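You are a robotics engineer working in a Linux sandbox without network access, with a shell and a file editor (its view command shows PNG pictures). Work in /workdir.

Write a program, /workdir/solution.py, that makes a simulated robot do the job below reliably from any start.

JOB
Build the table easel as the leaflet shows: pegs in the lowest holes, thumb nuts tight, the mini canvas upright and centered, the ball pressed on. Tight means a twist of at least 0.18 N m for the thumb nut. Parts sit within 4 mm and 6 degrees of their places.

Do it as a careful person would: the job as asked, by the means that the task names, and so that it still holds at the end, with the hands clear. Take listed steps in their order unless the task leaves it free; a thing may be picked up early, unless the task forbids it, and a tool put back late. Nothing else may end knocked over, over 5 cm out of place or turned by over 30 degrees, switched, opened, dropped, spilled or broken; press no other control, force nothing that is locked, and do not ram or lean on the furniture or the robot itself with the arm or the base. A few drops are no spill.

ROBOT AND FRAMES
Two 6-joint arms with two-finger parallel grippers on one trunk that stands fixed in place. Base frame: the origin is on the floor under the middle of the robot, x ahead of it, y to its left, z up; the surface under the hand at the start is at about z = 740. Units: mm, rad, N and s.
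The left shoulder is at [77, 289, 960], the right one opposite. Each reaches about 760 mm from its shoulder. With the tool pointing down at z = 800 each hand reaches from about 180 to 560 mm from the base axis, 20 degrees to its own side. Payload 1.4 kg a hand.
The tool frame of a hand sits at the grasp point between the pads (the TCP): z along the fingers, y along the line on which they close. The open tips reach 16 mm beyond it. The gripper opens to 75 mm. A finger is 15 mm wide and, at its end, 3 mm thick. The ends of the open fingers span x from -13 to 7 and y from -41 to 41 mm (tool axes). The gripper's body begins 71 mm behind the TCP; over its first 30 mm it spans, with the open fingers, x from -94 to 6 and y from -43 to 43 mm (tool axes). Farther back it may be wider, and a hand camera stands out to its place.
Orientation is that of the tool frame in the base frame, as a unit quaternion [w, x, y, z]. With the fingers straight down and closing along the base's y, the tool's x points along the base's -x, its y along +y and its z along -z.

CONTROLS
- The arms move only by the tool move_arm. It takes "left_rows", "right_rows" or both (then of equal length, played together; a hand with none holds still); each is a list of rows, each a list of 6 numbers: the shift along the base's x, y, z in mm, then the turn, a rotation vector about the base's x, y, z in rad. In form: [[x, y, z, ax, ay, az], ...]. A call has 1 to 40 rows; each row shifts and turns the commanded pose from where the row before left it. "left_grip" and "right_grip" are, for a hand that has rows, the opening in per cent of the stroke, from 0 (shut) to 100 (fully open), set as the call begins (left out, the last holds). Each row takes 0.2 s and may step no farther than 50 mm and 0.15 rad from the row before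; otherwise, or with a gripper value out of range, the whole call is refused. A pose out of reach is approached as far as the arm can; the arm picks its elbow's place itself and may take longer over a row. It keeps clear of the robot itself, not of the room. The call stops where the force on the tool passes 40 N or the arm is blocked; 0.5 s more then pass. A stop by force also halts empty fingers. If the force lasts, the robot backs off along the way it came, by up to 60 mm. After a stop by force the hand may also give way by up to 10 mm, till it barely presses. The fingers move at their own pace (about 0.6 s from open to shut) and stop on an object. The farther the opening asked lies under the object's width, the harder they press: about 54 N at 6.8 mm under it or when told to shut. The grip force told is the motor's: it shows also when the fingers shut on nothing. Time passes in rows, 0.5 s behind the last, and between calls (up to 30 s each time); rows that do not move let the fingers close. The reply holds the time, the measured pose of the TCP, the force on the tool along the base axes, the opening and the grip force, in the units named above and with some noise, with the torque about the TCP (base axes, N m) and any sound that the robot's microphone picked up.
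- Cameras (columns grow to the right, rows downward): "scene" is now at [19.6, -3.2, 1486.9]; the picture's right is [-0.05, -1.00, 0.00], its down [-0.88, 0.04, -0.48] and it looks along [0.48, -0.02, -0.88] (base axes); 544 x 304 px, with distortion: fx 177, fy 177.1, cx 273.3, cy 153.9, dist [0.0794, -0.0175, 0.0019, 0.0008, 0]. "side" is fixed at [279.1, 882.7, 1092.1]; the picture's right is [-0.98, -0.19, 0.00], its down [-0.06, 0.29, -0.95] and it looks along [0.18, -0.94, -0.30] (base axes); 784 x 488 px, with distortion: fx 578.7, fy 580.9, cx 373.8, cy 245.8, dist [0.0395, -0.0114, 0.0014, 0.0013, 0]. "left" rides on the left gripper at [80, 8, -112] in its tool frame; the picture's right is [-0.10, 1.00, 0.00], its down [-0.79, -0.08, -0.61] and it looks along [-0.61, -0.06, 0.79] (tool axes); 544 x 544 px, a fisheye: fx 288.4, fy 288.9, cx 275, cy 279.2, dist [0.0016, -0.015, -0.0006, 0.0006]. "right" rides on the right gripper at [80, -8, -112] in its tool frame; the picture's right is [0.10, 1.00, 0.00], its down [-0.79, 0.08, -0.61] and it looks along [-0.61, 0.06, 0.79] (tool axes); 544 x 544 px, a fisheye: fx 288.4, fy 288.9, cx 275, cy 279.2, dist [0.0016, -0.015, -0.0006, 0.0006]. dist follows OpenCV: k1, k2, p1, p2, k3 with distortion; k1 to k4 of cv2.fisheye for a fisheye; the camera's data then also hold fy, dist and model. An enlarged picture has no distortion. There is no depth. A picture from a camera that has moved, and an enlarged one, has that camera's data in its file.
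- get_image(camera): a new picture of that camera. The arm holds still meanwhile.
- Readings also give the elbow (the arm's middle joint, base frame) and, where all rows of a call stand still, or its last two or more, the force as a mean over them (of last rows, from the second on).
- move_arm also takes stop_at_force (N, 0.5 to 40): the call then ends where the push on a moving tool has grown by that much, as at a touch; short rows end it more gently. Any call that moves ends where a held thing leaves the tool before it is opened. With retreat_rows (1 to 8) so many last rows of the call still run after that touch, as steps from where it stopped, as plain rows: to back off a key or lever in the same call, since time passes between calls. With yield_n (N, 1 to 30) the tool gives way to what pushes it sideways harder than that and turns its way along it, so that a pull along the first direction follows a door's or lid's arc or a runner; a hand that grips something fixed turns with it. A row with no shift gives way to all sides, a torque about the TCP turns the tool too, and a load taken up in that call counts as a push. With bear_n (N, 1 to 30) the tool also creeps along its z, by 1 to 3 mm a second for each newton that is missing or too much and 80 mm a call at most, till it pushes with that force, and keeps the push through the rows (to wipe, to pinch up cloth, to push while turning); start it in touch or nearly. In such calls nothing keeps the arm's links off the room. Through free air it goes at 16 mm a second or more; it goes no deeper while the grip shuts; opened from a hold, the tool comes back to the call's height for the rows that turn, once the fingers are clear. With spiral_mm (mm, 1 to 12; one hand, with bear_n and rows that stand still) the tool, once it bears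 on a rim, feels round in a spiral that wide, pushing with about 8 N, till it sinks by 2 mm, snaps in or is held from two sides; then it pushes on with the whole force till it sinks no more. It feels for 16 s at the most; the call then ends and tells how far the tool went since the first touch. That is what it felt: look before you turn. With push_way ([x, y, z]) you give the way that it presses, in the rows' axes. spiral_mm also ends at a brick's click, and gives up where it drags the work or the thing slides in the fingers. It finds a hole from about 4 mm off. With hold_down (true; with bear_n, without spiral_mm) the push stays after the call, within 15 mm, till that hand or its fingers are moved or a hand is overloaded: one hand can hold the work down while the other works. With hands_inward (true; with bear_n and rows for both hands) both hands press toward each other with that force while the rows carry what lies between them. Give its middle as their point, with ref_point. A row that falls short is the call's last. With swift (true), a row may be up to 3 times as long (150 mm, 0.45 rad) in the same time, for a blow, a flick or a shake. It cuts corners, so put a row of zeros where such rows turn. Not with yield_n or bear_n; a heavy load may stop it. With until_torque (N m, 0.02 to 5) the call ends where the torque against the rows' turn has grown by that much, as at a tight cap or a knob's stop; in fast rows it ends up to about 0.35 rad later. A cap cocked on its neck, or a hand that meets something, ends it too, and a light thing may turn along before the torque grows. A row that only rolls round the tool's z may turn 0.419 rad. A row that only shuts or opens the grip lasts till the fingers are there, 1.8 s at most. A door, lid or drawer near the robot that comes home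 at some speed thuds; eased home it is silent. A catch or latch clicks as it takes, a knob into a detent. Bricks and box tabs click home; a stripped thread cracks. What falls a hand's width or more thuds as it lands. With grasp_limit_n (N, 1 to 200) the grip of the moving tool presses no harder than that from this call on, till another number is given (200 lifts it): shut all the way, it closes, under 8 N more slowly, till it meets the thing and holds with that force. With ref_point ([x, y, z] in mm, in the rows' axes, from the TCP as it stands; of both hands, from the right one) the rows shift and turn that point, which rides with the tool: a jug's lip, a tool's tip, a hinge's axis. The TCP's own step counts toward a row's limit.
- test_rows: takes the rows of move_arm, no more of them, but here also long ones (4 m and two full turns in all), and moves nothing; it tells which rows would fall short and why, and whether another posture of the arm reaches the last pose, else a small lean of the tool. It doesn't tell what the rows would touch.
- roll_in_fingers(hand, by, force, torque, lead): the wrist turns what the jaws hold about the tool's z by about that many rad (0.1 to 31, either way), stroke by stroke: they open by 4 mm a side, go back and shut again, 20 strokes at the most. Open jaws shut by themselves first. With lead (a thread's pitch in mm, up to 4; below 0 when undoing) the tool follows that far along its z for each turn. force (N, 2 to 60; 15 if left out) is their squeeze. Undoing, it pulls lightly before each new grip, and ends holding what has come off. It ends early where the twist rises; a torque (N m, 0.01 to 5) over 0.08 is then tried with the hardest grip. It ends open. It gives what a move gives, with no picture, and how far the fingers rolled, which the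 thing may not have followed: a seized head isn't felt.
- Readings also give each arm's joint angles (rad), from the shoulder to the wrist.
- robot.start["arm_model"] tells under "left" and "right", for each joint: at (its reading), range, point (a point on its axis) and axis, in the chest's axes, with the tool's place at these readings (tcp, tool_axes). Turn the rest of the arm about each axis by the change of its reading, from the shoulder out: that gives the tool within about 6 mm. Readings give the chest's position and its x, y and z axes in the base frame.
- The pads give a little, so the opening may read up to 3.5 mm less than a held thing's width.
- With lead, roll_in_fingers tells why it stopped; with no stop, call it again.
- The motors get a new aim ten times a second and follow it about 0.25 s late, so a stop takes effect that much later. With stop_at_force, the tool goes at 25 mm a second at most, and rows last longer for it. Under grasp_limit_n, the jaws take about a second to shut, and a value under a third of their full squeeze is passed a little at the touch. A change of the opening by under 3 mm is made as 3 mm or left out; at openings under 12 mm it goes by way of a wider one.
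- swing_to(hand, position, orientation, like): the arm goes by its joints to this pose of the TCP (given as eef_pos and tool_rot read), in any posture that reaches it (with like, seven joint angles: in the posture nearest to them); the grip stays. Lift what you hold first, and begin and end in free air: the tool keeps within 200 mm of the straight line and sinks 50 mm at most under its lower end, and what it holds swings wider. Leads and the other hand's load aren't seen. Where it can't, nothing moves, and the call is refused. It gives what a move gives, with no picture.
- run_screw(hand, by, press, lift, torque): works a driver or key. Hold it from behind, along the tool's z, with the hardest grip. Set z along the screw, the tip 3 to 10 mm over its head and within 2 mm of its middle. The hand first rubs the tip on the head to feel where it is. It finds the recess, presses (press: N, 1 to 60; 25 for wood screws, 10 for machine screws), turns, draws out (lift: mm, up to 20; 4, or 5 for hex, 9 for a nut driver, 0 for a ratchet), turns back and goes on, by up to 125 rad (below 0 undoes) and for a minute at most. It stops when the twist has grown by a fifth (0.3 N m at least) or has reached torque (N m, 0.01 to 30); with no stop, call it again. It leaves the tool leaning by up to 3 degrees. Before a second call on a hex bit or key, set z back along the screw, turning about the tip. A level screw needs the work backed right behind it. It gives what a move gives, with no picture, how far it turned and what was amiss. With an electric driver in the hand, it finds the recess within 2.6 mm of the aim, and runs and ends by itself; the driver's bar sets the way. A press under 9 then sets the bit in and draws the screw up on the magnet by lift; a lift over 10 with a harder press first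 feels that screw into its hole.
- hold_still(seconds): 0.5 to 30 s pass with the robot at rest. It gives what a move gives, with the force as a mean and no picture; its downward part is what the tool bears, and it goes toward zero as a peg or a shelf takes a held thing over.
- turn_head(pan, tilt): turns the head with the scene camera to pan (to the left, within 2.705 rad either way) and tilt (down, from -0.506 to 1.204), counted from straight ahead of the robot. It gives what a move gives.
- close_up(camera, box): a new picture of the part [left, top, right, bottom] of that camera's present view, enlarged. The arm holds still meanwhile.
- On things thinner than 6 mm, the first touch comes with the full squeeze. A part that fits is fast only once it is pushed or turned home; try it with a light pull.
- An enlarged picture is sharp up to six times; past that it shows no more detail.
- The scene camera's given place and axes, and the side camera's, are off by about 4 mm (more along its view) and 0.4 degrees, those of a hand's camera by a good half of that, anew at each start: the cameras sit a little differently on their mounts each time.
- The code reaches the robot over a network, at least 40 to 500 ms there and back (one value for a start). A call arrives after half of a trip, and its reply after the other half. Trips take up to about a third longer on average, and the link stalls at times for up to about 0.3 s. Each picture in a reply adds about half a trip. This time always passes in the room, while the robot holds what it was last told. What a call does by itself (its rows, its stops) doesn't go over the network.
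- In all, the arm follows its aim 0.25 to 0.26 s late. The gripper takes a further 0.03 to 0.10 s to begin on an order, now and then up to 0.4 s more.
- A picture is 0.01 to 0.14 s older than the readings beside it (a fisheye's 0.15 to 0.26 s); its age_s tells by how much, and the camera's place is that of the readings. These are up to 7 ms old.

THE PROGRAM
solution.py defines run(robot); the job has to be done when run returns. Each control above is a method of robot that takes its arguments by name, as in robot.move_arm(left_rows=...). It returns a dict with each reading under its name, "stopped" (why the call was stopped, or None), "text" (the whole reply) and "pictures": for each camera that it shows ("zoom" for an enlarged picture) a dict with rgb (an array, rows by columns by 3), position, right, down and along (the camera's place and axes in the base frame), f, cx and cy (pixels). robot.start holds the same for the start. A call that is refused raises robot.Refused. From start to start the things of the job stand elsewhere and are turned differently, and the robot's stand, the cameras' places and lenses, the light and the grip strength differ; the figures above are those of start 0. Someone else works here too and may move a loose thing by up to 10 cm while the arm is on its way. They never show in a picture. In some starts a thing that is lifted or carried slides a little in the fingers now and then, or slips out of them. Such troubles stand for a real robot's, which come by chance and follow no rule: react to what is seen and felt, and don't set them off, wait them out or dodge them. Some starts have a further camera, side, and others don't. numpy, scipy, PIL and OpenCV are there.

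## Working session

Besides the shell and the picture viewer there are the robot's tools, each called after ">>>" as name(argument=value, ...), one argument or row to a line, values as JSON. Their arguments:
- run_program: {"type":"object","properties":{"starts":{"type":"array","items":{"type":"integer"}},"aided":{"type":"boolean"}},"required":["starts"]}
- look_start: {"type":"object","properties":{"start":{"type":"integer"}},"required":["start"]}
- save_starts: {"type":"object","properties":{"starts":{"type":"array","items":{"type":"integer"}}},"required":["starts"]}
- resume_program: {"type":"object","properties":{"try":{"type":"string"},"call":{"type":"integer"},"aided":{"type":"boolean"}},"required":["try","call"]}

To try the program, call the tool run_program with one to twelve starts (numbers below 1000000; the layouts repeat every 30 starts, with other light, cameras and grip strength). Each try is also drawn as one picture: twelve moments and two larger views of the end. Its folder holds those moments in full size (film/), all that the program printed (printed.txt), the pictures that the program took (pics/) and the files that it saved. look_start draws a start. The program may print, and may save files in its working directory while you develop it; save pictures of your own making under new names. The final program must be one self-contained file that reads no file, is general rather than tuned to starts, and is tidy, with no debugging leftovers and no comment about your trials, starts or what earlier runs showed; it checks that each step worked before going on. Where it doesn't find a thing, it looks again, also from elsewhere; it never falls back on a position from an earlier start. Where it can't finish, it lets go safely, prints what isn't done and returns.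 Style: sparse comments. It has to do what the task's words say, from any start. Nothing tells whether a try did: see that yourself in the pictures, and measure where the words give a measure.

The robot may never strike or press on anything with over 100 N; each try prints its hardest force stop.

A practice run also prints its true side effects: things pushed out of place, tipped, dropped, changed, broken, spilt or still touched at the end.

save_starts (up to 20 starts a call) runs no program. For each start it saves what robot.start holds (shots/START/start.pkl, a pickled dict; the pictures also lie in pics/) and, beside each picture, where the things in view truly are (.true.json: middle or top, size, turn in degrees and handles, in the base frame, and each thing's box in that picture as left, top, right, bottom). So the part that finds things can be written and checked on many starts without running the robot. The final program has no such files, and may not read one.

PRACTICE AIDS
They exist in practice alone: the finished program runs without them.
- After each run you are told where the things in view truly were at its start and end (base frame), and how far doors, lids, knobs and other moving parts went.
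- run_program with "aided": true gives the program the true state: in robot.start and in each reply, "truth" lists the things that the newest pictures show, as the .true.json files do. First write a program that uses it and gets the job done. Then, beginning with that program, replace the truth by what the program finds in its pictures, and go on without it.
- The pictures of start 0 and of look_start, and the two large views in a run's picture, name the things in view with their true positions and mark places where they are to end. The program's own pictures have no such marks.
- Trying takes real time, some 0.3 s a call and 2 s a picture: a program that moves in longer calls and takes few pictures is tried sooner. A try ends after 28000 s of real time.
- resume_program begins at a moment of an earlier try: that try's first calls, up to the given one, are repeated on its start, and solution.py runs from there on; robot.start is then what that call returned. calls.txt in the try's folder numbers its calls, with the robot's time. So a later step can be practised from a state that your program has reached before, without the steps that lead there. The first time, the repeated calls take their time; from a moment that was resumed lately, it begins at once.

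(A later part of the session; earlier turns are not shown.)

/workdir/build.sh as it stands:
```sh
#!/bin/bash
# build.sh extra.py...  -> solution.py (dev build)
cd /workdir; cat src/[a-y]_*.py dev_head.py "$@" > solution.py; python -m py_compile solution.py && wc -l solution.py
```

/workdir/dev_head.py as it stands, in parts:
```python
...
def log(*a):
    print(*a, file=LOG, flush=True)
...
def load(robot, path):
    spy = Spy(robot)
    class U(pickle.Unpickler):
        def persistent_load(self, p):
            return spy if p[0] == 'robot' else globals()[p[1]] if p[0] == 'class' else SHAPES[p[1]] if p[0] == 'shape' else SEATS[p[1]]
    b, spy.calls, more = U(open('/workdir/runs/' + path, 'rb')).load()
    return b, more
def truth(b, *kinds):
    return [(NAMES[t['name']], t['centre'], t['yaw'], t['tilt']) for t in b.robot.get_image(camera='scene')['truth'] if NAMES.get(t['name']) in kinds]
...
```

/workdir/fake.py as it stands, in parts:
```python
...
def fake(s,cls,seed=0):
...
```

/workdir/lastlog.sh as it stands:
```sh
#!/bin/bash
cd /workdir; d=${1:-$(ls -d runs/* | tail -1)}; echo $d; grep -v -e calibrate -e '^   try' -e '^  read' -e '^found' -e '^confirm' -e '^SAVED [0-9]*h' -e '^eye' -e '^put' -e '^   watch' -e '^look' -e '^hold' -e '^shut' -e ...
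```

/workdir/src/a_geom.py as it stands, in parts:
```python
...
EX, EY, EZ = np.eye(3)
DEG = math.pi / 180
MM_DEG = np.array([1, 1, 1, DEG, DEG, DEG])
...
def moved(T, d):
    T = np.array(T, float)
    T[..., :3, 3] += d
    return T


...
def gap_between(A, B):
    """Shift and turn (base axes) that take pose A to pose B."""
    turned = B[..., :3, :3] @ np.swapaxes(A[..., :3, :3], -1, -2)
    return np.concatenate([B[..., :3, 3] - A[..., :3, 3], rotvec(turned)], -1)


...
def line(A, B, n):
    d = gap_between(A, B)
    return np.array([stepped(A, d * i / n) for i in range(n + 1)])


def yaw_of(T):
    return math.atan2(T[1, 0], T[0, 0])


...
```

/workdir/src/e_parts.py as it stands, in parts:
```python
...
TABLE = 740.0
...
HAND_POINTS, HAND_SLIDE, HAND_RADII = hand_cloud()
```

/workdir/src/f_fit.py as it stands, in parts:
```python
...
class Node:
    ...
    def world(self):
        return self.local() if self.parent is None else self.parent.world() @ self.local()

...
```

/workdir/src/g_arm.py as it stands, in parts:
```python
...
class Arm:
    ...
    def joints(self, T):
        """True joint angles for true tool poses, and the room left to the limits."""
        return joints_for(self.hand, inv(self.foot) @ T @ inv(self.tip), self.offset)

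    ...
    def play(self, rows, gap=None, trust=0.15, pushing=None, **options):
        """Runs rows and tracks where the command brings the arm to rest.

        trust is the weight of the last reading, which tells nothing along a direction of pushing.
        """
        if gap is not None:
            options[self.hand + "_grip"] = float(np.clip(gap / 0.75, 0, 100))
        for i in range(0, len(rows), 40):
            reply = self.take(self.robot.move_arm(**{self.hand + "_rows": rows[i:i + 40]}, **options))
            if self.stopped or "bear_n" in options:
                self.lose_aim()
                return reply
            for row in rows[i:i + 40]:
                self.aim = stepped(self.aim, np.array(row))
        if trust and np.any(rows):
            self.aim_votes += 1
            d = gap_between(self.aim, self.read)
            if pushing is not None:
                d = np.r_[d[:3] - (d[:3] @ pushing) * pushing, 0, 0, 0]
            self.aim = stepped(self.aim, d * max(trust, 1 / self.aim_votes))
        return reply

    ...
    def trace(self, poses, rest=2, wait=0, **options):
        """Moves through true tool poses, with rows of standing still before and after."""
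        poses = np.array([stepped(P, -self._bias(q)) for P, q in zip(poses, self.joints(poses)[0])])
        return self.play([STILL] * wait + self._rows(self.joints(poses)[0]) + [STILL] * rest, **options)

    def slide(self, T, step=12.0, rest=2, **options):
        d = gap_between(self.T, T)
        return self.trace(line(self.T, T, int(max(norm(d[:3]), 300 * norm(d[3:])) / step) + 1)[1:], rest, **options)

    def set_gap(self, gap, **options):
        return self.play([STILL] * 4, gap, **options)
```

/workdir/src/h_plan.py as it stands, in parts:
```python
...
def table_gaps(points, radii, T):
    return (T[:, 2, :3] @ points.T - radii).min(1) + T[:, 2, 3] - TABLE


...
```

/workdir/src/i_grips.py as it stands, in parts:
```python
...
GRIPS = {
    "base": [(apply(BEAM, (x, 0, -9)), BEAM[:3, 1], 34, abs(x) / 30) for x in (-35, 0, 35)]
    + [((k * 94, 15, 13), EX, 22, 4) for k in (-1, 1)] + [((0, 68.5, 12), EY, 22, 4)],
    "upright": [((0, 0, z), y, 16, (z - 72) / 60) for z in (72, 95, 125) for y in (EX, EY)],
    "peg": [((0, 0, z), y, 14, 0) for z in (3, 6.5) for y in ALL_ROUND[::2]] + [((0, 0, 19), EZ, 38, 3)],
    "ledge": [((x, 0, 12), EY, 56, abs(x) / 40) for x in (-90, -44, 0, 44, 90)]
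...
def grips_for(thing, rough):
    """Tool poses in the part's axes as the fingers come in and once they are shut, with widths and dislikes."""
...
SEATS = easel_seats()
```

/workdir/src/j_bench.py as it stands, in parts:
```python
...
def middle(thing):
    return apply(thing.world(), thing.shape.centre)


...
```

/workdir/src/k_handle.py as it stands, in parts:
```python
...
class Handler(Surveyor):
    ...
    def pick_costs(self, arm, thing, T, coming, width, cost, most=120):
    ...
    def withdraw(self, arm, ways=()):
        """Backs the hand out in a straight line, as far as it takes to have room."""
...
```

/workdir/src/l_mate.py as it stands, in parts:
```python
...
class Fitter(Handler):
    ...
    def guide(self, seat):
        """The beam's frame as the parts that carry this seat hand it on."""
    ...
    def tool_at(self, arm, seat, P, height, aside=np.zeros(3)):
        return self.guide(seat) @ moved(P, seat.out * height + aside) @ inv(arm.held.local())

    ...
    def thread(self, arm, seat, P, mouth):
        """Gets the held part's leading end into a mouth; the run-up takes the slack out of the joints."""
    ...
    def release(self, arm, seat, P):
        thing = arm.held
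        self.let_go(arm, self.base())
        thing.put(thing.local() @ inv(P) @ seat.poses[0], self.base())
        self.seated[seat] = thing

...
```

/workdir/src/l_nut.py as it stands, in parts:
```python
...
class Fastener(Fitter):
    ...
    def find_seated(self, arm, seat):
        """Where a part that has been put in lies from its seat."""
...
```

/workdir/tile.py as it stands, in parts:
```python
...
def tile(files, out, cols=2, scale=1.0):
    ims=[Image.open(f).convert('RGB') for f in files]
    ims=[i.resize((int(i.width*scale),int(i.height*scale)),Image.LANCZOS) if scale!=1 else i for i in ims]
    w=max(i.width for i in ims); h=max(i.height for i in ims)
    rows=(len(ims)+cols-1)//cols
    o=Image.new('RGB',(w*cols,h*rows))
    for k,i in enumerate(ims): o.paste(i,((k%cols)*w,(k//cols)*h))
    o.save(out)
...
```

>>> resume_program(
  try="026_start3",
  call=766,
  aided=true,
)

```text
start 3: the program ran to its end; ended at 1521 s after 57 calls; force stops 0; side effects: kit easel ball is still touched; picture: runs/027_start3/film.png
truly, at the start (base frame, mm): easel base middle [486.0, 133.0, 764.0], turned -156.0 degrees; easel upright middle [363.0, 415.0, 748.0], turned 0.0 degrees; ledge peg middle [492.0, -24.0, 747.0], turned -146.0 degrees; easel upright middle [436.0, 426.0, 748.0], turned 24.0 degrees; ledge peg middle [395.0, -169.0, 747.0], turned 33.0 degrees; canvas ledge middle [410.0, -91.0, 750.0], turned 179.0 degrees; cross rail middle [527.0, -323.0, 748.0], turned 169.0 degrees; easel mast middle [302.0, 467.0, 746.0], turned 3.0 degrees; mini canvas middle [600.0, 466.0, 821.0], turned -121.0 degrees; canvas clamp middle [589.0, -83.0, 753.0], turned 146.0 degrees; thumb nut middle [445.0, -241.0, 747.0],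 turned -155.0 degrees; thumb nut middle [311.0, -10.0, 747.0], turned 108.0 degrees; mast ball middle [389.0, -232.0, 751.0], turned 161.0 degrees; peg holder middle [310.0, -200.0, 755.0], turned -90.0 degrees
truly, at the end (base frame, mm): easel base middle [334.0, 42.0, 764.0], turned 178.0 degrees; easel upright middle [270.0, 60.0, 849.0], turned -4.0 degrees; ledge peg middle [270.0, 69.0, 803.0], turned 176.0 degrees; easel upright middle [400.0, 54.0, 849.0], turned -3.0 degrees; ledge peg middle [400.0, 64.0, 803.0], turned 175.0 degrees; canvas ledge middle [336.0, 74.0, 821.0], turned 178.0 degrees; cross rail middle [335.0, 48.0, 917.0], turned 178.0 degrees; easel mast middle [336.0, 52.0, 888.0], turned -2.0 degrees; mini canvas middle [336.0, 76.0, 898.0], turned 177.0 degrees; canvas clamp middle [336.0, 54.0, 978.0], turned 178.0 degrees; thumb nut middle [270.0, 49.0, 932.0], turned 124.0 degrees; thumb nut middle [399.0, 44.0, 932.0], turned 93.0 degrees; mast ball middle [336.0, 37.0, 1017.0], turned 177.0 degrees; peg holder middle [310.0, -200.0, 755.0], turned -90.0 degrees
```

```bash
cd /workdir && ./lastlog.sh | cut -c1-260
```

```text
runs/027_start3
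w1 sight [-0.36  0.98 12.81  0.1   0.08 -0.19] at 8.5 [1.1 1.9 1.6]
w2 sight [ 1.46  0.53 12.43  0.96  0.7  -0.09] at 8.5 [ 1.  -0.6  0. ]
w3 sight [ 0.51 -0.52 10.38  0.21  0.65  0.22] at 8.5 [1.5 2.7 1.1]
w4 sight [-0.07  0.94  5.35  1.66  0.8  -0.  ] at 8.5 [1.1 1.9 1.8]
w5 sight [-0.14  0.6   1.89  1.04  0.89 -0.17] at 8.5 [2.89 2.49 5.36]
[('mast', [335.0, 45.0, 887.0], -2.0, 10), ('ball', [334.0, 21.0, 1016.0], 177.0, 14)]
pulled [-1.15 -1.06 -1.68]
[('mast', [334.0, 46.0, 887.0], -2.0, 10), ('ball', [334.0, 21.0, 1021.0], 177.0, 15)]
bear 4 [1.34 0.7  5.89] None
w6 sight [-0.49  0.5   1.32 -0.25  1.08 -0.1 ] at 8.5 [1.34 0.7  5.89]
[('mast', [335.0, 46.0, 887.0], -2.0, 10), ('ball', [335.0, 23.0, 1016.0], 177.0, 16)]
pulled [-2.63 -2.23 -2.46]
[('mast', [334.0, 46.0, 887.0], -2.0, 10), ('ball', [334.0, 22.0, 1018.0], 177.0, 16)]
bear 8 [ 0.95 -0.72  9.95] None
w7 sight [-0.41  0.44  1.15 -1.87  0.44 -0.52] at 8.5 [ 0.95 -0.72  9.95]
[('mast', [335.0, 47.0, 888.0], -2.0, 9), ('ball', [335.0, 25.0, 1016.0], 177.0, 17)]
pulled [-2.49 -3.6   0.68]
[('mast', [334.0, 46.0, 887.0], -2.0, 10), ('ball', [334.0, 23.0, 1017.0], 178.0, 15)]
bear 14 [ 0.46 -2.39 15.34] None
w8 sight [-0.63  0.4   0.76 -0.77  0.36  0.31] at 8.5 [ 0.46 -2.39 15.34]
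[('mast', [335.0, 48.0, 888.0], -2.0, 9), ('ball', [336.0, 27.0, 1016.0], 178.0, 16)]
pulled [-2.09 -4.55  5.  ]
[('mast', [335.0, 47.0, 888.0], -2.0, 9), ('ball', [335.0, 26.0, 1016.0], 178.0, 14)]
bear 22 [-0.82 -4.82 21.23] None
w9 sight [-0.63  0.4   0.76 -1.21  0.42  0.33] at 8.5 [-0.82 -4.82 21.23]
[('mast', [336.0, 49.0, 888.0], -2.0, 8), ('ball', [336.0, 29.0, 1016.0], 178.0, 16)]
pulled [-1.16 -5.53 13.11]
[('mast', [335.0, 49.0, 888.0], -2.0, 8), ('ball', [336.0, 29.0, 1016.0], 177.0, 14)]
   # 816 move_arm heard: snap
bear 30 [-0.66 -6.58 26.37] None
w11 sight [-0.87 -1.5  -0.16 -1.63  1.14 -0.25] at 8.5 [-0.66 -6.58 26.37]
[('mast', [336.0, 52.0, 888.0], -2.0, 7), ('ball', [336.0, 36.0, 1017.0], 177.0, 7)]
pulled [-1.   -6.11 21.49]
[('mast', [336.0, 52.0, 888.0], -2.0, 7), ('ball', [336.0, 37.0, 1017.0], 177.0, 6)]
```

```bash
cd /workdir && python - <<'EOF'
p='src/g_arm.py'; s=open(p).read()
s=s.replace("d = np.r_[d[:3] - (d[:3] @ pushing) * pushing, 0, 0, 0]","d[:3] -= (d[:3] @ pushing) * pushing")
open(p,'w').write(s)
EOF
cat > x9.py <<'EOF'
def tr(b):
    return [t[1:] for t in truth(b, 'ball', 'mast')]
def run(robot):
    b, more = load(robot, '026_start3/state_11h.pkl')
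    seat, P = SEATS[11], more['P']
    arm = next(a for a in b.arms if a.held); thing = arm.held
    mouth = seat.mouths[0]
    b.thread(arm, seat, P, mouth)
    arm.slide(b.tool_at(arm, seat, P, 0), 3, 2, trust=0)
    log(tr(b))
    arm.set_gap(arm.gap + 6); log(tr(b)); arm.set_gap(0); log(tr(b))
    T, way = arm.T, b.guide(seat)[:3, 2]
    for depth in np.arange(2, 40, 2.0):
        r = arm.trace([moved(T, -way * depth)], 2, trust=0.8, pushing=way)
        log(depth, arm.force, round(arm.force @ way, 1), gap_between(T, arm.T) / MM_DEG, tr(b), arm.stopped)
        if 'snap' in r['text'] or arm.stopped: break
    log(r['text'][-200:], list(r))
    arm.trace(line(moved(T, -way * depth), T, 5), trust=0)
    log(arm.force, gap_between(T, arm.T) / MM_DEG, tr(b))
    for _ in range(3):
        arm.trace([T], trust=1)
        log(arm.force, gap_between(T, arm.T) / MM_DEG, tr(b))
    b.release(arm, seat, P)
    b.withdraw(arm)
    b.find_seated(arm, seat)
    log(tr(b))
EOF
./build.sh x9.py
```

```text
2295 solution.py
```

>>> resume_program(
  try="026_start3",
  call=766,
  aided=true,
)

```text
start 3: the program ran to its end; ended at 1504 s after 37 calls; force stops 0; side effects: none; picture: runs/028_start3/film.png
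truly, at the start (base frame, mm): easel base middle [486.0, 133.0, 764.0], turned -156.0 degrees; easel upright middle [363.0, 415.0, 748.0], turned 0.0 degrees; ledge peg middle [492.0, -24.0, 747.0], turned -146.0 degrees; easel upright middle [436.0, 426.0, 748.0], turned 24.0 degrees; ledge peg middle [395.0, -169.0, 747.0], turned 33.0 degrees; canvas ledge middle [410.0, -91.0, 750.0], turned 179.0 degrees; cross rail middle [527.0, -323.0, 748.0], turned 169.0 degrees; easel mast middle [302.0, 467.0, 746.0], turned 3.0 degrees; mini canvas middle [600.0, 466.0, 821.0], turned -121.0 degrees; canvas clamp middle [589.0, -83.0, 753.0], turned 146.0 degrees; thumb nut middle [445.0, -241.0, 747.0], turned -155.0 degrees; thumb nut middle [311.0, -10.0, 747.0], turned 108.0 degrees; mast ball middle [389.0, -232.0, 751.0], turned 161.0 degrees; peg holder middle [310.0, -200.0, 755.0], turned -90.0 degrees
truly, at the end (base frame, mm): easel base middle [334.0, 41.0, 764.0], turned 178.0 degrees; easel upright middle [270.0, 55.0, 848.0], turned -4.0 degrees; ledge peg middle [270.0, 67.0, 803.0], turned 174.0 degrees; easel upright middle [399.0, 49.0, 848.0], turned -3.0 degrees; ledge peg middle [400.0, 62.0, 803.0], turned 169.0 degrees; canvas ledge middle [336.0, 71.0, 821.0], turned 178.0 degrees; cross rail middle [335.0, 39.0, 916.0], turned 178.0 degrees; easel mast middle [334.0, 44.0, 887.0], turned -2.0 degrees; mini canvas middle [336.0, 67.0, 898.0], turned 177.0 degrees; canvas clamp middle [334.0, 39.0, 976.0], turned 178.0 degrees; thumb nut middle [269.0, 39.0, 930.0], turned 124.0 degrees; thumb nut middle [399.0, 34.0, 930.0], turned 93.0 degrees; mast ball middle [333.0, 19.0, 1014.0], turned 178.0 degrees; peg holder middle [310.0, -200.0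, 755.0], turned -90.0 degrees
```

```bash
cd /workdir && ./lastlog.sh | grep -v sight | cut -c1-260
```

```text
runs/028_start3
[([334.0, 44.0, 887.0], -2.0, 11), ([333.0, 19.0, 1015.0], 176.0, 13)]
[([334.0, 44.0, 887.0], -2.0, 11), ([333.0, 19.0, 1015.0], 178.0, 11)]
[([334.0, 44.0, 887.0], -2.0, 11), ([333.0, 19.0, 1016.0], 178.0, 11)]
2.0 [1.76 2.02 5.79] 5.3 [ 0.36  0.79 -0.4   0.35 -0.22  0.08] [([335.0, 44.0, 887.0], -2.0, 11), ([334.0, 20.0, 1015.0], 178.0, 11)] None
4.0 [-1.06 -1.71  4.24] 4.5 [ 0.22  1.79 -0.81  0.47 -0.35  0.15] [([335.0, 45.0, 887.0], -2.0, 11), ([334.0, 20.0, 1016.0], 178.0, 12)] None
6.0 [-0.19 -0.83  7.09] 7.1 [ 0.4   1.6  -1.21  0.34 -0.35  0.12] [([335.0, 45.0, 887.0], -2.0, 11), ([334.0, 20.0, 1015.0], 178.0, 12)] None
   # 787 move_arm heard: snap
8.0 [-0.81 -1.97  8.44] 8.7 [ 0.13  1.58 -2.51  0.25 -0.11 -0.07] [([335.0, 44.0, 887.0], -3.0, 11), ([334.0, 20.0, 1014.0], 178.0, 11)] None
a turn about the tool's z of: [1.396, -2.793]
chest position: [0.0, 0.0, 960.0]
chest axes: [[1.0, 0.0, 0.0001], [0.0, 1.0, 0.0001], [-0.0001, -0.0001, 1.0]]
head pan, tilt: [0.002, 1.068]
heard: snap ['stopped', 'text', 'time', 'left_eef_pos', 'left_tool_rot', 'left_wrist_force', 'left_mean force', 'left_wrist_torque', 'left_finger_gap', 'left_gripper_force', 'left_joint angles', 'left_elbow', 'right_eef_
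[-2.   -0.66  0.14] [ 0.78  0.14  0.49 -0.11  0.12 -0.02] [([335.0, 44.0, 889.0], -2.0, 11), ([334.0, 19.0, 1016.0], 178.0, 11)]
[-0.84 -0.75  0.36] [ 0.5   0.14  0.78 -0.13  0.21  0.08] [([335.0, 44.0, 889.0], -2.0, 11), ([334.0, 19.0, 1016.0], 178.0, 11)]
[1.13 1.11 0.62] [ 0.32  0.39 -0.91 -0.02  0.22 -0.1 ] [([335.0, 44.0, 888.0], -3.0, 11), ([334.0, 19.0, 1015.0], 178.0, 11)]
[2.94 2.98 0.97] [-0.6  -0.6  -0.28  0.13  0.02 -0.22] [([334.0, 43.0, 888.0], -3.0, 11), ([333.0, 18.0, 1015.0], 178.0, 11)]
w3 seated [-0.28 -0.33 -0.02  0.1   0.08 -0.13]
[([334.0, 44.0, 887.0], -2.0, 11), ([333.0, 19.0, 1014.0], 178.0, 11)]
```

```bash
cd /workdir && cat lib.py fake.py t_site.py; cat src/i_plot.py
```

```text
import glob,pickle,json,time,sys,os
for _f in sorted(glob.glob('/workdir/src/[a-y]_*.py')): exec(compile(open(_f).read(),_f,'exec'))
np.set_printoptions(precision=2,suppress=True,linewidth=170)
NAMES={'easel base':'base','easel upright':'upright','ledge peg':'peg','canvas ledge':'ledge','cross rail':'rail','thumb nut':'nut','easel mast':'mast','mini canvas':'canvas','canvas clamp':'clamp','mast ball':'ball','canvas holder':'holder','peg holder':'block'}
def truth_pose(t):
    T=pose(t['centre'],rot(EZ*t['yaw']*DEG)@rot(EX*t['tilt']*DEG))
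    if t['name']=='mini canvas': return T@turn(EX,-math.pi/2)@shift(0,0,-75)
    if t['name']=='ledge peg': T=T@turn(EX,math.pi)
    return T@shift(0,0,-t['size'][2]/2)
def overlay(fit,view,scale=1):
    im=cv2.resize(view.rgb,None,fx=scale,fy=scale,interpolation=cv2.INTER_CUBIC)
    for t in fit.traces:
        if t.view is not view: continue
        uv=t.uv+t.offsets()[:,None]*t.across
        for p,h in zip((uv+.5)*scale-.5,t.hit):
            cv2.circle(im,tuple(int(round(c*16)) for c in p),14,(0,255,0) if h>.3 else (255,0,255),-1,cv2.LINE_AA,4)
    return im
def layout(s):
    out={}
    for f in glob.glob(f'/workdir/shots/{s}/pics/*.true.json'):
        for t in json.load(open(f))['things']:
            if t['name'] in NAMES: out[(t['name'],tuple(t['centre']))]=t
    return list(out.values())
exec(open('/workdir/lib.py').read())
VERB=[False]
def log(*a):
    if VERB[0]: print(*a)
def show(*a): pass
class FakeRobot:
    class Refused(Exception): pass
    def __init__(self,s):
        self.start=pickle.load(open(f'/workdir/shots/{s}/start.pkl','rb')); self.r={k:v for k,v in self.start.items() if k!='pictures'}; self.r['stopped']=None
        self.T={h:from_reading(self.start[h+'_eef_pos'],self.start[h+'_tool_rot']) for h in SIDE}; self.t=0
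    def move_arm(self,**kw):
        for h in SIDE:
            for row in kw.get(h+'_rows',[]): self.T[h]=stepped(self.T[h],np.array(row)); self.t+=.2
            if h+'_grip' in kw: self.r[h+'_finger_gap']=kw[h+'_grip']*.75
            q=Rotation.from_matrix(self.T[h][:3,:3]).as_quat(); self.r[h+'_eef_pos']=self.T[h][:3,3]; self.r[h+'_tool_rot']=[q[3],*q[:3]]
        self.t+=.8
        return dict(self.r)
def fake(s,cls,seed=0):
    b=cls(FakeRobot(s)); rng=np.random.default_rng(seed*100+s)
    b.things=[new_thing(NAMES[t['name']],truth_pose(t),1,1) for t in layout(s)]
    x=b.of_kind('block')[0].T[0,3]+340; b.edge=x-435
    b.fixtures=[Node(np.eye(4),shape=Shape(WHITE).solid([(x+a,y,z) for y in (-400,300) for a,z in ((0,740),(150,1010),(250,740))]).done())]
    for a in b.arms:
        a.x=np.clip(rng.normal(size=24),-1.6,1.6)*(seed>0); a.foot,a.tip,a.offset,a.sag=a._unpack(a.x); a._locate(); a.follow([PARKED+a.offset])
    return b
exec(open('/workdir/fake.py').read())
for s in map(int,sys.argv[1:]):
    b=fake(s,Planner,1); t=time.time()
    if s==0: print([(x.kind,len(b.menu(x)[0])) for x in SEATS])
    T,c=b.sites(); i=np.argsort(c)
    print(s,'edge',round(b.edge),len(c),round(time.time()-t,1),[(int(T[k][0,3]),int(T[k][1,3]),round(yaw_of(T[k])/DEG),round(float(c[k]),1),len(b.in_the_way(T[k]))) for k in i[:5]],flush=True)


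# ---------------------------------------------------------------- finding things on the table

CELL, CORNER = 1.5, np.array([120.0, -620.0])
GROUND = np.dstack(np.meshgrid(CORNER[0] + CELL * np.arange(560), CORNER[1] + CELL * np.arange(940), TABLE,
                               indexing="ij")).astype(np.float32)
HUES = {WOOD: (8, 28), BRASS: (8, 29), BROWN: (28, 39), RED: (39, 62), BLUE: (-178, -145)}
KIT = dict(base=1, ledge=1, rail=1, clamp=1, upright=2, mast=1, nut=2, ball=1, peg=2, block=1, canvas=1)

# The turns in which each part can rest on the table, the usual one first.
AS_IS, OVER, ON_BACK, ON_FRONT = (turn(EX, a * DEG) for a in (0, 180, -90, 90))
ON_SIDE = turn(EY, 90 * DEG)
RESTS = dict(upright=[ON_BACK, ON_SIDE], peg=[ON_BACK, AS_IS], ledge=[AS_IS, OVER, ON_BACK, ON_FRONT],
             rail=[AS_IS, ON_BACK], nut=[AS_IS, OVER, ON_BACK], mast=[ON_BACK, ON_SIDE], canvas=[ON_BACK, ON_FRONT],
             clamp=[AS_IS, OVER, ON_BACK, ON_FRONT, ON_SIDE, OVER @ ON_SIDE])


def resting(kind):
    turns = RESTS.get(kind, [AS_IS])
    return [shift(z=TABLE - apply(R, SHAPES[kind].verts)[:, 2].min() * (kind != "base")) @ R for R in turns]


def grown(mask, cells):
    return cv2.dilate(mask.astype(np.uint8), cv2.getStructuringElement(cv2.MORPH_ELLIPSE, (2 * cells + 1,) * 2)) > 0


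def closed(mask, cells):
    return ~grown(~grown(mask, cells), cells)


class Plot:
    """Pictures from one camera position, laid flat on the table and sorted by colour."""

    def __init__(self, views):
        self.views, self.eye = views, views[0].node.world()[:3, 3]
        rgb, self.unknown = np.zeros(GROUND.shape, np.float32), np.ones(GROUND.shape[:2], bool)
        for view in views:
            own = apply(inv(view.node.world()), GROUND.reshape(-1, 3)).reshape(GROUND.shape)
            uv = view.pixels(own).astype(np.float32)
            inside = ((uv > 0) & (uv < (view.w - 1, view.h - 1))).all(2) & (own[..., 2] > 0.3 * norm(own, axis=2))
            rgb[inside] = cv2.remap(view.smooth, uv, None, cv2.INTER_LINEAR)[inside]
            self.unknown &= ~inside
        middle = ~self.unknown & (np.abs(GROUND[..., 0] - 470) < 160) & (np.abs(GROUND[..., 1] - 100) < 500)
        dull = rgb[middle & (np.ptp(rgb, axis=2) < 0.25 * rgb.max(2)) & (rgb.max(2) > 50)]
        rgb = cv2.GaussianBlur(rgb, (3, 3), 0.6) / (np.median(dull, 0) if len(dull) else 120)
        a, b = ((rgb[..., 0] - rgb[..., k]) / (rgb.sum(2) + 0.2) for k in (2, 1))
        vivid, hue, light = np.hypot(a, b), np.arctan2(b, a) / DEG, rgb.mean(2)
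        self.tinted = {t: (vivid > 0.11) & (hue > low) & (hue < high) for t, (low, high) in HUES.items()}
        self.tinted[WHITE] = (vivid < 0.11) & (light > 1.33)
        self.tinted[BLACK] = light < 0.33
        self.grey = (vivid < 0.045) & (light > 0.78) & (light < 1.25)

    def cells(self, points):
        """Where points show on the plot, as column and row."""
        scale = (self.eye[2] - TABLE) / np.maximum(self.eye[2] - points[..., 2:], 20)
        return ((self.eye[:2] + (points[..., :2] - self.eye[:2]) * scale - CORNER) / CELL)[..., ::-1]

    def outline(self, hulls, T, size=GROUND.shape[:2], origin=0, step=1):
        mask = np.zeros(size, np.uint8)
        for hull in hulls:
            corners = ((self.cells(apply(T, hull)) - origin) / step * 8).round().astype(np.int32)
            cv2.fillConvexPoly(mask, cv2.convexHull(corners), 1, shift=3)
        return mask > 0

    def cover(self, body, margin=2):
        self.unknown |= grown(self.outline(body.shape.hulls, body.world()), margin)

    def table_limits(self):
        """The x of the table's near edge, and the y of its right and left edges."""
        def run_end(share, start, way):
            bare = np.r_[share[start::way], 0] > 0.12
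            return start + way * bare.argmin()

        near = run_end(self.grey[:, 180:720].mean(1), 230, -1)
        across = self.grey[near + 6:near + 260].mean(0)
        return CORNER[0] + CELL * near, *(CORNER[1] + CELL * run_end(across, 420, way) for way in (-1, 1))

    def leaflet(self):
        """A wedge behind the lower edge of the large white sheet."""
        _, labels, stats, _ = cv2.connectedComponentsWithStats(closed(self.tinted[WHITE] & ~self.unknown, 2).astype(np.uint8))
        if len(stats) < 2 or stats[1:, 4].max() < 2500:
            return None
        hull = cv2.convexHull(np.argwhere(labels == 1 + stats[1:, 4].argmax()).astype(np.int32))
        corners = CORNER + CELL * cv2.approxPolyDP(hull, 6, True)[:, 0]
        a, b = max(zip(corners, np.roll(corners, 1, 0)), key=lambda e: abs(e[0][1] - e[1][1]) - 0.8 * (e[0][0] + e[1][0]))
        along = unit(np.r_[b - a, 0])
        back = np.cross(along, EZ) * np.sign(along[1])
        ends = [np.r_[p, TABLE] + along * k for p, k in ((a, -12), (b, 12))]
        return Node(np.eye(4), shape=Shape(WHITE).solid([p + back * d + EZ * z for p in ends
                                                         for d, z in ((-3, 0), (135, 275), (230, 0))]).done())

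    def matches(self, hulls, rest, patch):
        """Poses in which the hulls' outline agrees with the patch, with scores of up to 1, the best first."""
        patch = closed(patch & ~self.unknown, 2)
        points = np.vstack(hulls)
        centre = (points.min(0) + points.max(0)) / 2
        radius, height = norm(points - centre, axis=1).max(), apply(rest, centre)[2]
        rest = moved(rest, -apply(rest, centre) * (1, 1, 0))
        step, found = 2 if radius > 60 else 1, []
        layers = [np.where(self.unknown, 0, np.where(patch, 1, np.where(self.tinted[BLACK], 0.3, -1))), patch]
        layers = [cv2.blur(m.astype(np.float32), (step, step))[::step, ::step] for m in layers]
        area = self.outline(hulls, shift(450) @ rest).sum()
        _, _, stats, middles = cv2.connectedComponentsWithStats(patch.astype(np.uint8))
        blobs = np.flatnonzero(stats[1:, 4] > 0.3 * area) + 1
        for i in sorted(blobs, key=lambda i: abs(math.log(stats[i, 4] / area)))[:5]:
            xy = self.eye[:2] + (CORNER + CELL * middles[i, ::-1] - self.eye[:2]) * (self.eye[2] - height) / (
                self.eye[2] - TABLE)
            for yaw in np.linspace(0, 2 * math.pi, int(np.clip(radius / 4, 6, 30)) * 4, endpoint=False):
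                found.append(self._slide(hulls, shift(*xy) @ turn(EZ, yaw) @ rest, height, layers, stats[i], step))
            if max(score for score, _ in found) > 0.8:
                break
        return sorted(found, key=lambda f: -f[0])

    def _slide(self, hulls, T, height, layers, stats, step):
        """Slides one outline over one blob."""
        spread = self.cells(apply(T, np.vstack(hulls))) / step
        origin = np.floor(spread.min(0)) - 4
        size = np.minimum(np.ceil(spread.max(0)) + 5 - origin, 500).astype(int)
        body = self.outline(hulls, T, size[::-1], origin * step, step)
        ring = grown(body, 4 // step + 1) & ~grown(body, 1)
        spare = np.maximum(size - stats[2:4] // step, 0) + 3
        low, span = stats[:2] // step - spare, stats[2:4] // step + 2 * spare
        window = np.float32([[1, 0, -low[0]], [0, 1, -low[1]]])
        inside, around = (cv2.matchTemplate(cv2.warpAffine(layer, window, tuple(span)), np.float32(m), cv2.TM_CCORR) / max(1, m.sum())
                          for layer, m in zip(layers, (body, ring)))
        _, score, _, at = cv2.minMaxLoc(inside - 0.8 * around)
        d = (low + at - origin)[::-1] * step * CELL * (self.eye[2] - height) / (self.eye[2] - TABLE)
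        return score, moved(T, (*d, 0))

    def find(self, kind, others):
        """The best likeness of a part among the patches that nothing explains yet, checked against the edges."""
        shape, tried = SHAPES[kind], []
        hulls = [h for h, tint in zip(shape.hulls, shape.tints) if tint == shape.tint]
        patch = self.tinted[shape.tint] | (self.tinted[BLUE] | self.tinted[BLACK]) * (kind == "canvas")
        for i, rest in enumerate(resting(kind)):
            found, poses = self.matches(hulls, rest, patch), []
            for score, T in found:
                if score > max(0.35, found[0][0] - 0.15) and len(poses) < 4 and not any(alike(kind, T, P) for P in poses):
                    poses.append(T)
                    thing = new_thing(kind, T, 3, 350 / shape.radius)
                    Fit(self.views, [thing], others, 9, 1)
                    fit = Fit(self.views, [thing], others, 4, 2)
                    log("   try", kind, i, round(score, 2), T[:2, 3], round(yaw_of(T) / DEG), round(fit.likeness(thing), 2))
                    if fit.quality(thing) > 0.5:
                        tried.append((fit.likeness(thing) + score / 2 + 0.06 * (i == 0), thing))
        if tried:
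            return new_thing(kind, max(tried, key=lambda t: t[0])[1].world(), 4, 0.7)
        return None

    def share(self, body, mask):
        """How much of the body's outline is in the mask."""
        return mask[self.outline(body.shape.hulls, body.world())].mean()


def alike(kind, A, B):
    """Whether two poses of a part differ by little, or only by a turn that leaves it the same."""
    if norm(apply(A, SHAPES[kind].centre) - apply(B, SHAPES[kind].centre)) > 12:
        return False
    same = (A[:3, :3] * B[:3, :3]).sum(0)
    same[0] = abs(same[0]) if kind in ("rail", "block", "upright", "mast") else same[0]
    return same[2] > 0.85 and (kind in ("peg", "nut", "ball") or same[0] > 0.85)
```

```bash
cd /workdir && cat > t_pick.py <<'EOF'
exec(open('/workdir/fake.py').read())
for s in map(int,sys.argv[1:]):
    b=fake(s,Planner,1); out=[]
    for t in b.things:
        if t.kind not in GRIPS: continue
        coming, shut, width, dislike = grips_for(t, True)
        c=[b.pick_costs(a,t,t.world(),coming,width,dislike).min() for a in b.arms]
        if min(c)>3 or middle(t)[0]<235: out.append((t.kind,middle(t)[:2].round().tolist(),round(yaw_of(t.T)/DEG),np.round(c,1).tolist()))
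    print(s,round(b.edge),out,flush=True)
EOF
python t_pick.py $(seq 0 19)
```

```text
0 265 []
1 315 [('canvas', [738.0, 366.0], -99, [10.7, 1000.0]), ('clamp', [723.0, 56.0], -112, [1000.0, 1000.0]), ('ball', [729.0, -206.0], -16, [1000.0, 1000.0])]
2 265 [('canvas', [721.0, 381.0], -85, [8.0, 1000.0])]
3 215 []
4 265 []
5 265 [('canvas', [611.0, 493.0], -63, [4.8, 1000.0])]
6 315 [('canvas', [614.0, 456.0], -71, [4.8, 1000.0]), ('nut', [684.0, -13.0], -173, [1000.0, 4.4])]
7 215 []
8 165 [('peg', [188.0, 57.0], 15, [4.4, 4.4])]
9 265 []
10 215 []
11 165 [('mast', [231.0, 456.0], -5, [1.0, 1000.0])]
12 165 [('canvas', [591.0, 535.0], -82, [4.8, 1000.0])]
13 265 [('peg', [685.0, -170.0], -130, [1000.0, 6.9]), ('canvas', [709.0, 358.0], -102, [6.4, 1000.0]), ('nut', [707.0, -331.0], -30, [1000.0, 1000.0])]
14 215 []
15 215 []
16 265 [('peg', [681.0, -245.0], -162, [1000.0, 5.3]), ('canvas', [685.0, 443.0], -89, [7.6, 1000.0])]
17 215 [('canvas', [597.0, 306.0], -87, [4.8, 1000.0])]
18 165 [('mast', [233.0, 516.0], -14, [1.0, 1000.0]), ('canvas', [586.0, 461.0], -82, [4.8, 1000.0])]
19 215 []
```

```bash
cd /workdir && cat > t_reach.py <<'EOF'
exec(open('/workdir/fake.py').read())
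b=fake(0,Planner,0); arm=b.arms[0]
rng=np.random.default_rng(0)
R=Rotation.random(200000,random_state=1).as_matrix(); R=R[(R[:,2,2]<-0.2)&(R[:,0,2]>0.3)&(np.abs(R[:,1,2])<.6)]
for hgt,w in ((9,26),(11,26),(20,50)):
  T=np.tile(np.eye(4),(len(R),1,1)); T[:,:3,:3]=R; T[:,:3,3]=np.array([60+650,300,TABLE+hgt])-8*R[:,:,2]
  for lean in (3,12,24,35,50,90):
    S=T[np.abs(R[:,2,1])<math.sin(lean*DEG)]
    rest=HAND_POINTS[:,2]<-12
    pts=HAND_POINTS+np.outer(HAND_SLIDE*(w+12),EY)
    lift=np.maximum(0,1.5-table_gaps(pts[~rest],HAND_RADII[~rest],S)); S=moved(S,lift[:,None]*EZ)
    ok=(table_gaps(pts[rest],HAND_RADII[rest],S)>2)&(lift<7); S=S[ok]
    best=None
    for r in range(0,130,3):
        q,room=arm.joints(moved(S,r*EX))
        if room.max()>0.03: best=(650+r,S[room.argmax()][:3,:3].T.round(2).tolist(),q[room.argmax()])
    print(hgt,w,lean,best)
EOF
python t_reach.py; grep -h "^head\|calibrate" runs/018_start3/log.txt | tail -3 | cut -c1-250
```

```text
9 26 3 (695, [[-0.62, 0.07, -0.78], [0.16, 0.99, -0.04], [0.77, -0.15, -0.62]], array([-0.04,  1.49,  0.49,  0.29,  1.39, -0.1 ]))
9 26 12 (698, [[-0.6, -0.21, -0.78], [-0.18, 0.98, -0.12], [0.78, 0.07, -0.62]], array([0.01, 1.46, 0.54, 0.24, 1.65, 0.21]))
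9 26 24 (707, [[-0.51, 0.41, -0.75], [0.32, 0.91, 0.28], [0.8, -0.1, -0.6]], array([ 0.  ,  1.49,  0.5 ,  0.23,  1.48, -0.42]))
9 26 35 (707, [[-0.51, 0.41, -0.75], [0.32, 0.91, 0.28], [0.8, -0.1, -0.6]], array([ 0.  ,  1.49,  0.5 ,  0.23,  1.48, -0.42]))
9 26 50 (707, [[-0.51, 0.41, -0.75], [0.32, 0.91, 0.28], [0.8, -0.1, -0.6]], array([ 0.  ,  1.49,  0.5 ,  0.23,  1.48, -0.42]))
9 26 90 (707, [[-0.51, 0.41, -0.75], [0.32, 0.91, 0.28], [0.8, -0.1, -0.6]], array([ 0.  ,  1.49,  0.5 ,  0.23,  1.48, -0.42]))
11 26 3 (695, [[-0.62, 0.07, -0.78], [0.16, 0.99, -0.04], [0.77, -0.15, -0.62]], array([-0.04,  1.49,  0.49,  0.29,  1.39, -0.1 ]))
11 26 12 (698, [[-0.6, -0.21, -0.78], [-0.18, 0.98, -0.12], [0.78, 0.07, -0.62]], array([0.01, 1.46, 0.54, 0.24, 1.65, 0.21]))
11 26 24 (713, [[-0.39, -0.58, -0.72], [-0.46, 0.8, -0.39], [0.8, 0.18, -0.57]], array([0.01, 1.49, 0.51, 0.19, 1.76, 0.63]))
11 26 35 (713, [[-0.39, -0.58, -0.72], [-0.46, 0.8, -0.39], [0.8, 0.18, -0.57]], array([0.01, 1.49, 0.51, 0.19, 1.76, 0.63]))
11 26 50 (713, [[-0.39, -0.58, -0.72], [-0.46, 0.8, -0.39], [0.8, 0.18, -0.57]], array([0.01, 1.49, 0.51, 0.19, 1.76, 0.63]))
11 26 90 (713, [[-0.39, -0.58, -0.72], [-0.46, 0.8, -0.39], [0.8, 0.18, -0.57]], array([0.01, 1.49, 0.51, 0.19, 1.76, 0.63]))
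20 50 3 (707, [[-0.58, 0.05, -0.81], [0.09, 1.0, 0.0], [0.81, -0.07, -0.58]], array([-0.02,  1.48,  0.5 ,  0.21,  1.48, -0.06]))
20 50 12 (707, [[-0.55, -0.27, -0.79], [-0.21, 0.96, -0.19], [0.81, 0.06, -0.59]], array([-0.  ,  1.47,  0.52,  0.21,  1.63,  0.28]))
20 50 24 (719, [[-0.42, 0.53, -0.74], [0.38, 0.84, 0.39], [0.82, -0.12, -0.55]], array([ 0.  ,  1.52,  0.46,  0.19,  1.45, -0.56]))
20 50 35 (734, [[-0.26, 0.69, -0.67], [0.43, 0.71, 0.56], [0.87, -0.14, -0.48]], array([ 0.01,  1.53,  0.5 ,  0.05,  1.44, -0.77]))
20 50 50 (734, [[-0.26, 0.69, -0.67], [0.43, 0.71, 0.56], [0.87, -0.14, -0.48]], array([ 0.01,  1.53,  0.5 ,  0.05,  1.44, -0.77]))
20 50 90 (734, [[-0.26, 0.69, -0.67], [0.43, 0.71, 0.56], [0.87, -0.14, -0.48]], array([ 0.01,  1.53,  0.5 ,  0.05,  1.44, -0.77]))
calibrate right rail 11.6 [('rail', 0.91), ('nut', 0.94), ('ball', 0.91), ('peg', 0.88)] [-0.04  0.88 -0.02  0.05 -0.26  0.05]
calibrate right rail 10.6 [('rail', 0.98), ('nut', 0.85)] [ 0.55  1.23 -0.3  -0.15  0.2   0.02]
head [-3.21 -4.07 -1.62 -0.27  0.23 -0.01] [np.float64(0.91), np.float64(0.91), np.float64(0.97), np.float64(0.99), np.float64(0.76), np.float64(0.94), np.float64(0.94), np.float64(0.96), np.float64(0.97), np.float64(0.94), np.float64(0.96), np.float
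```

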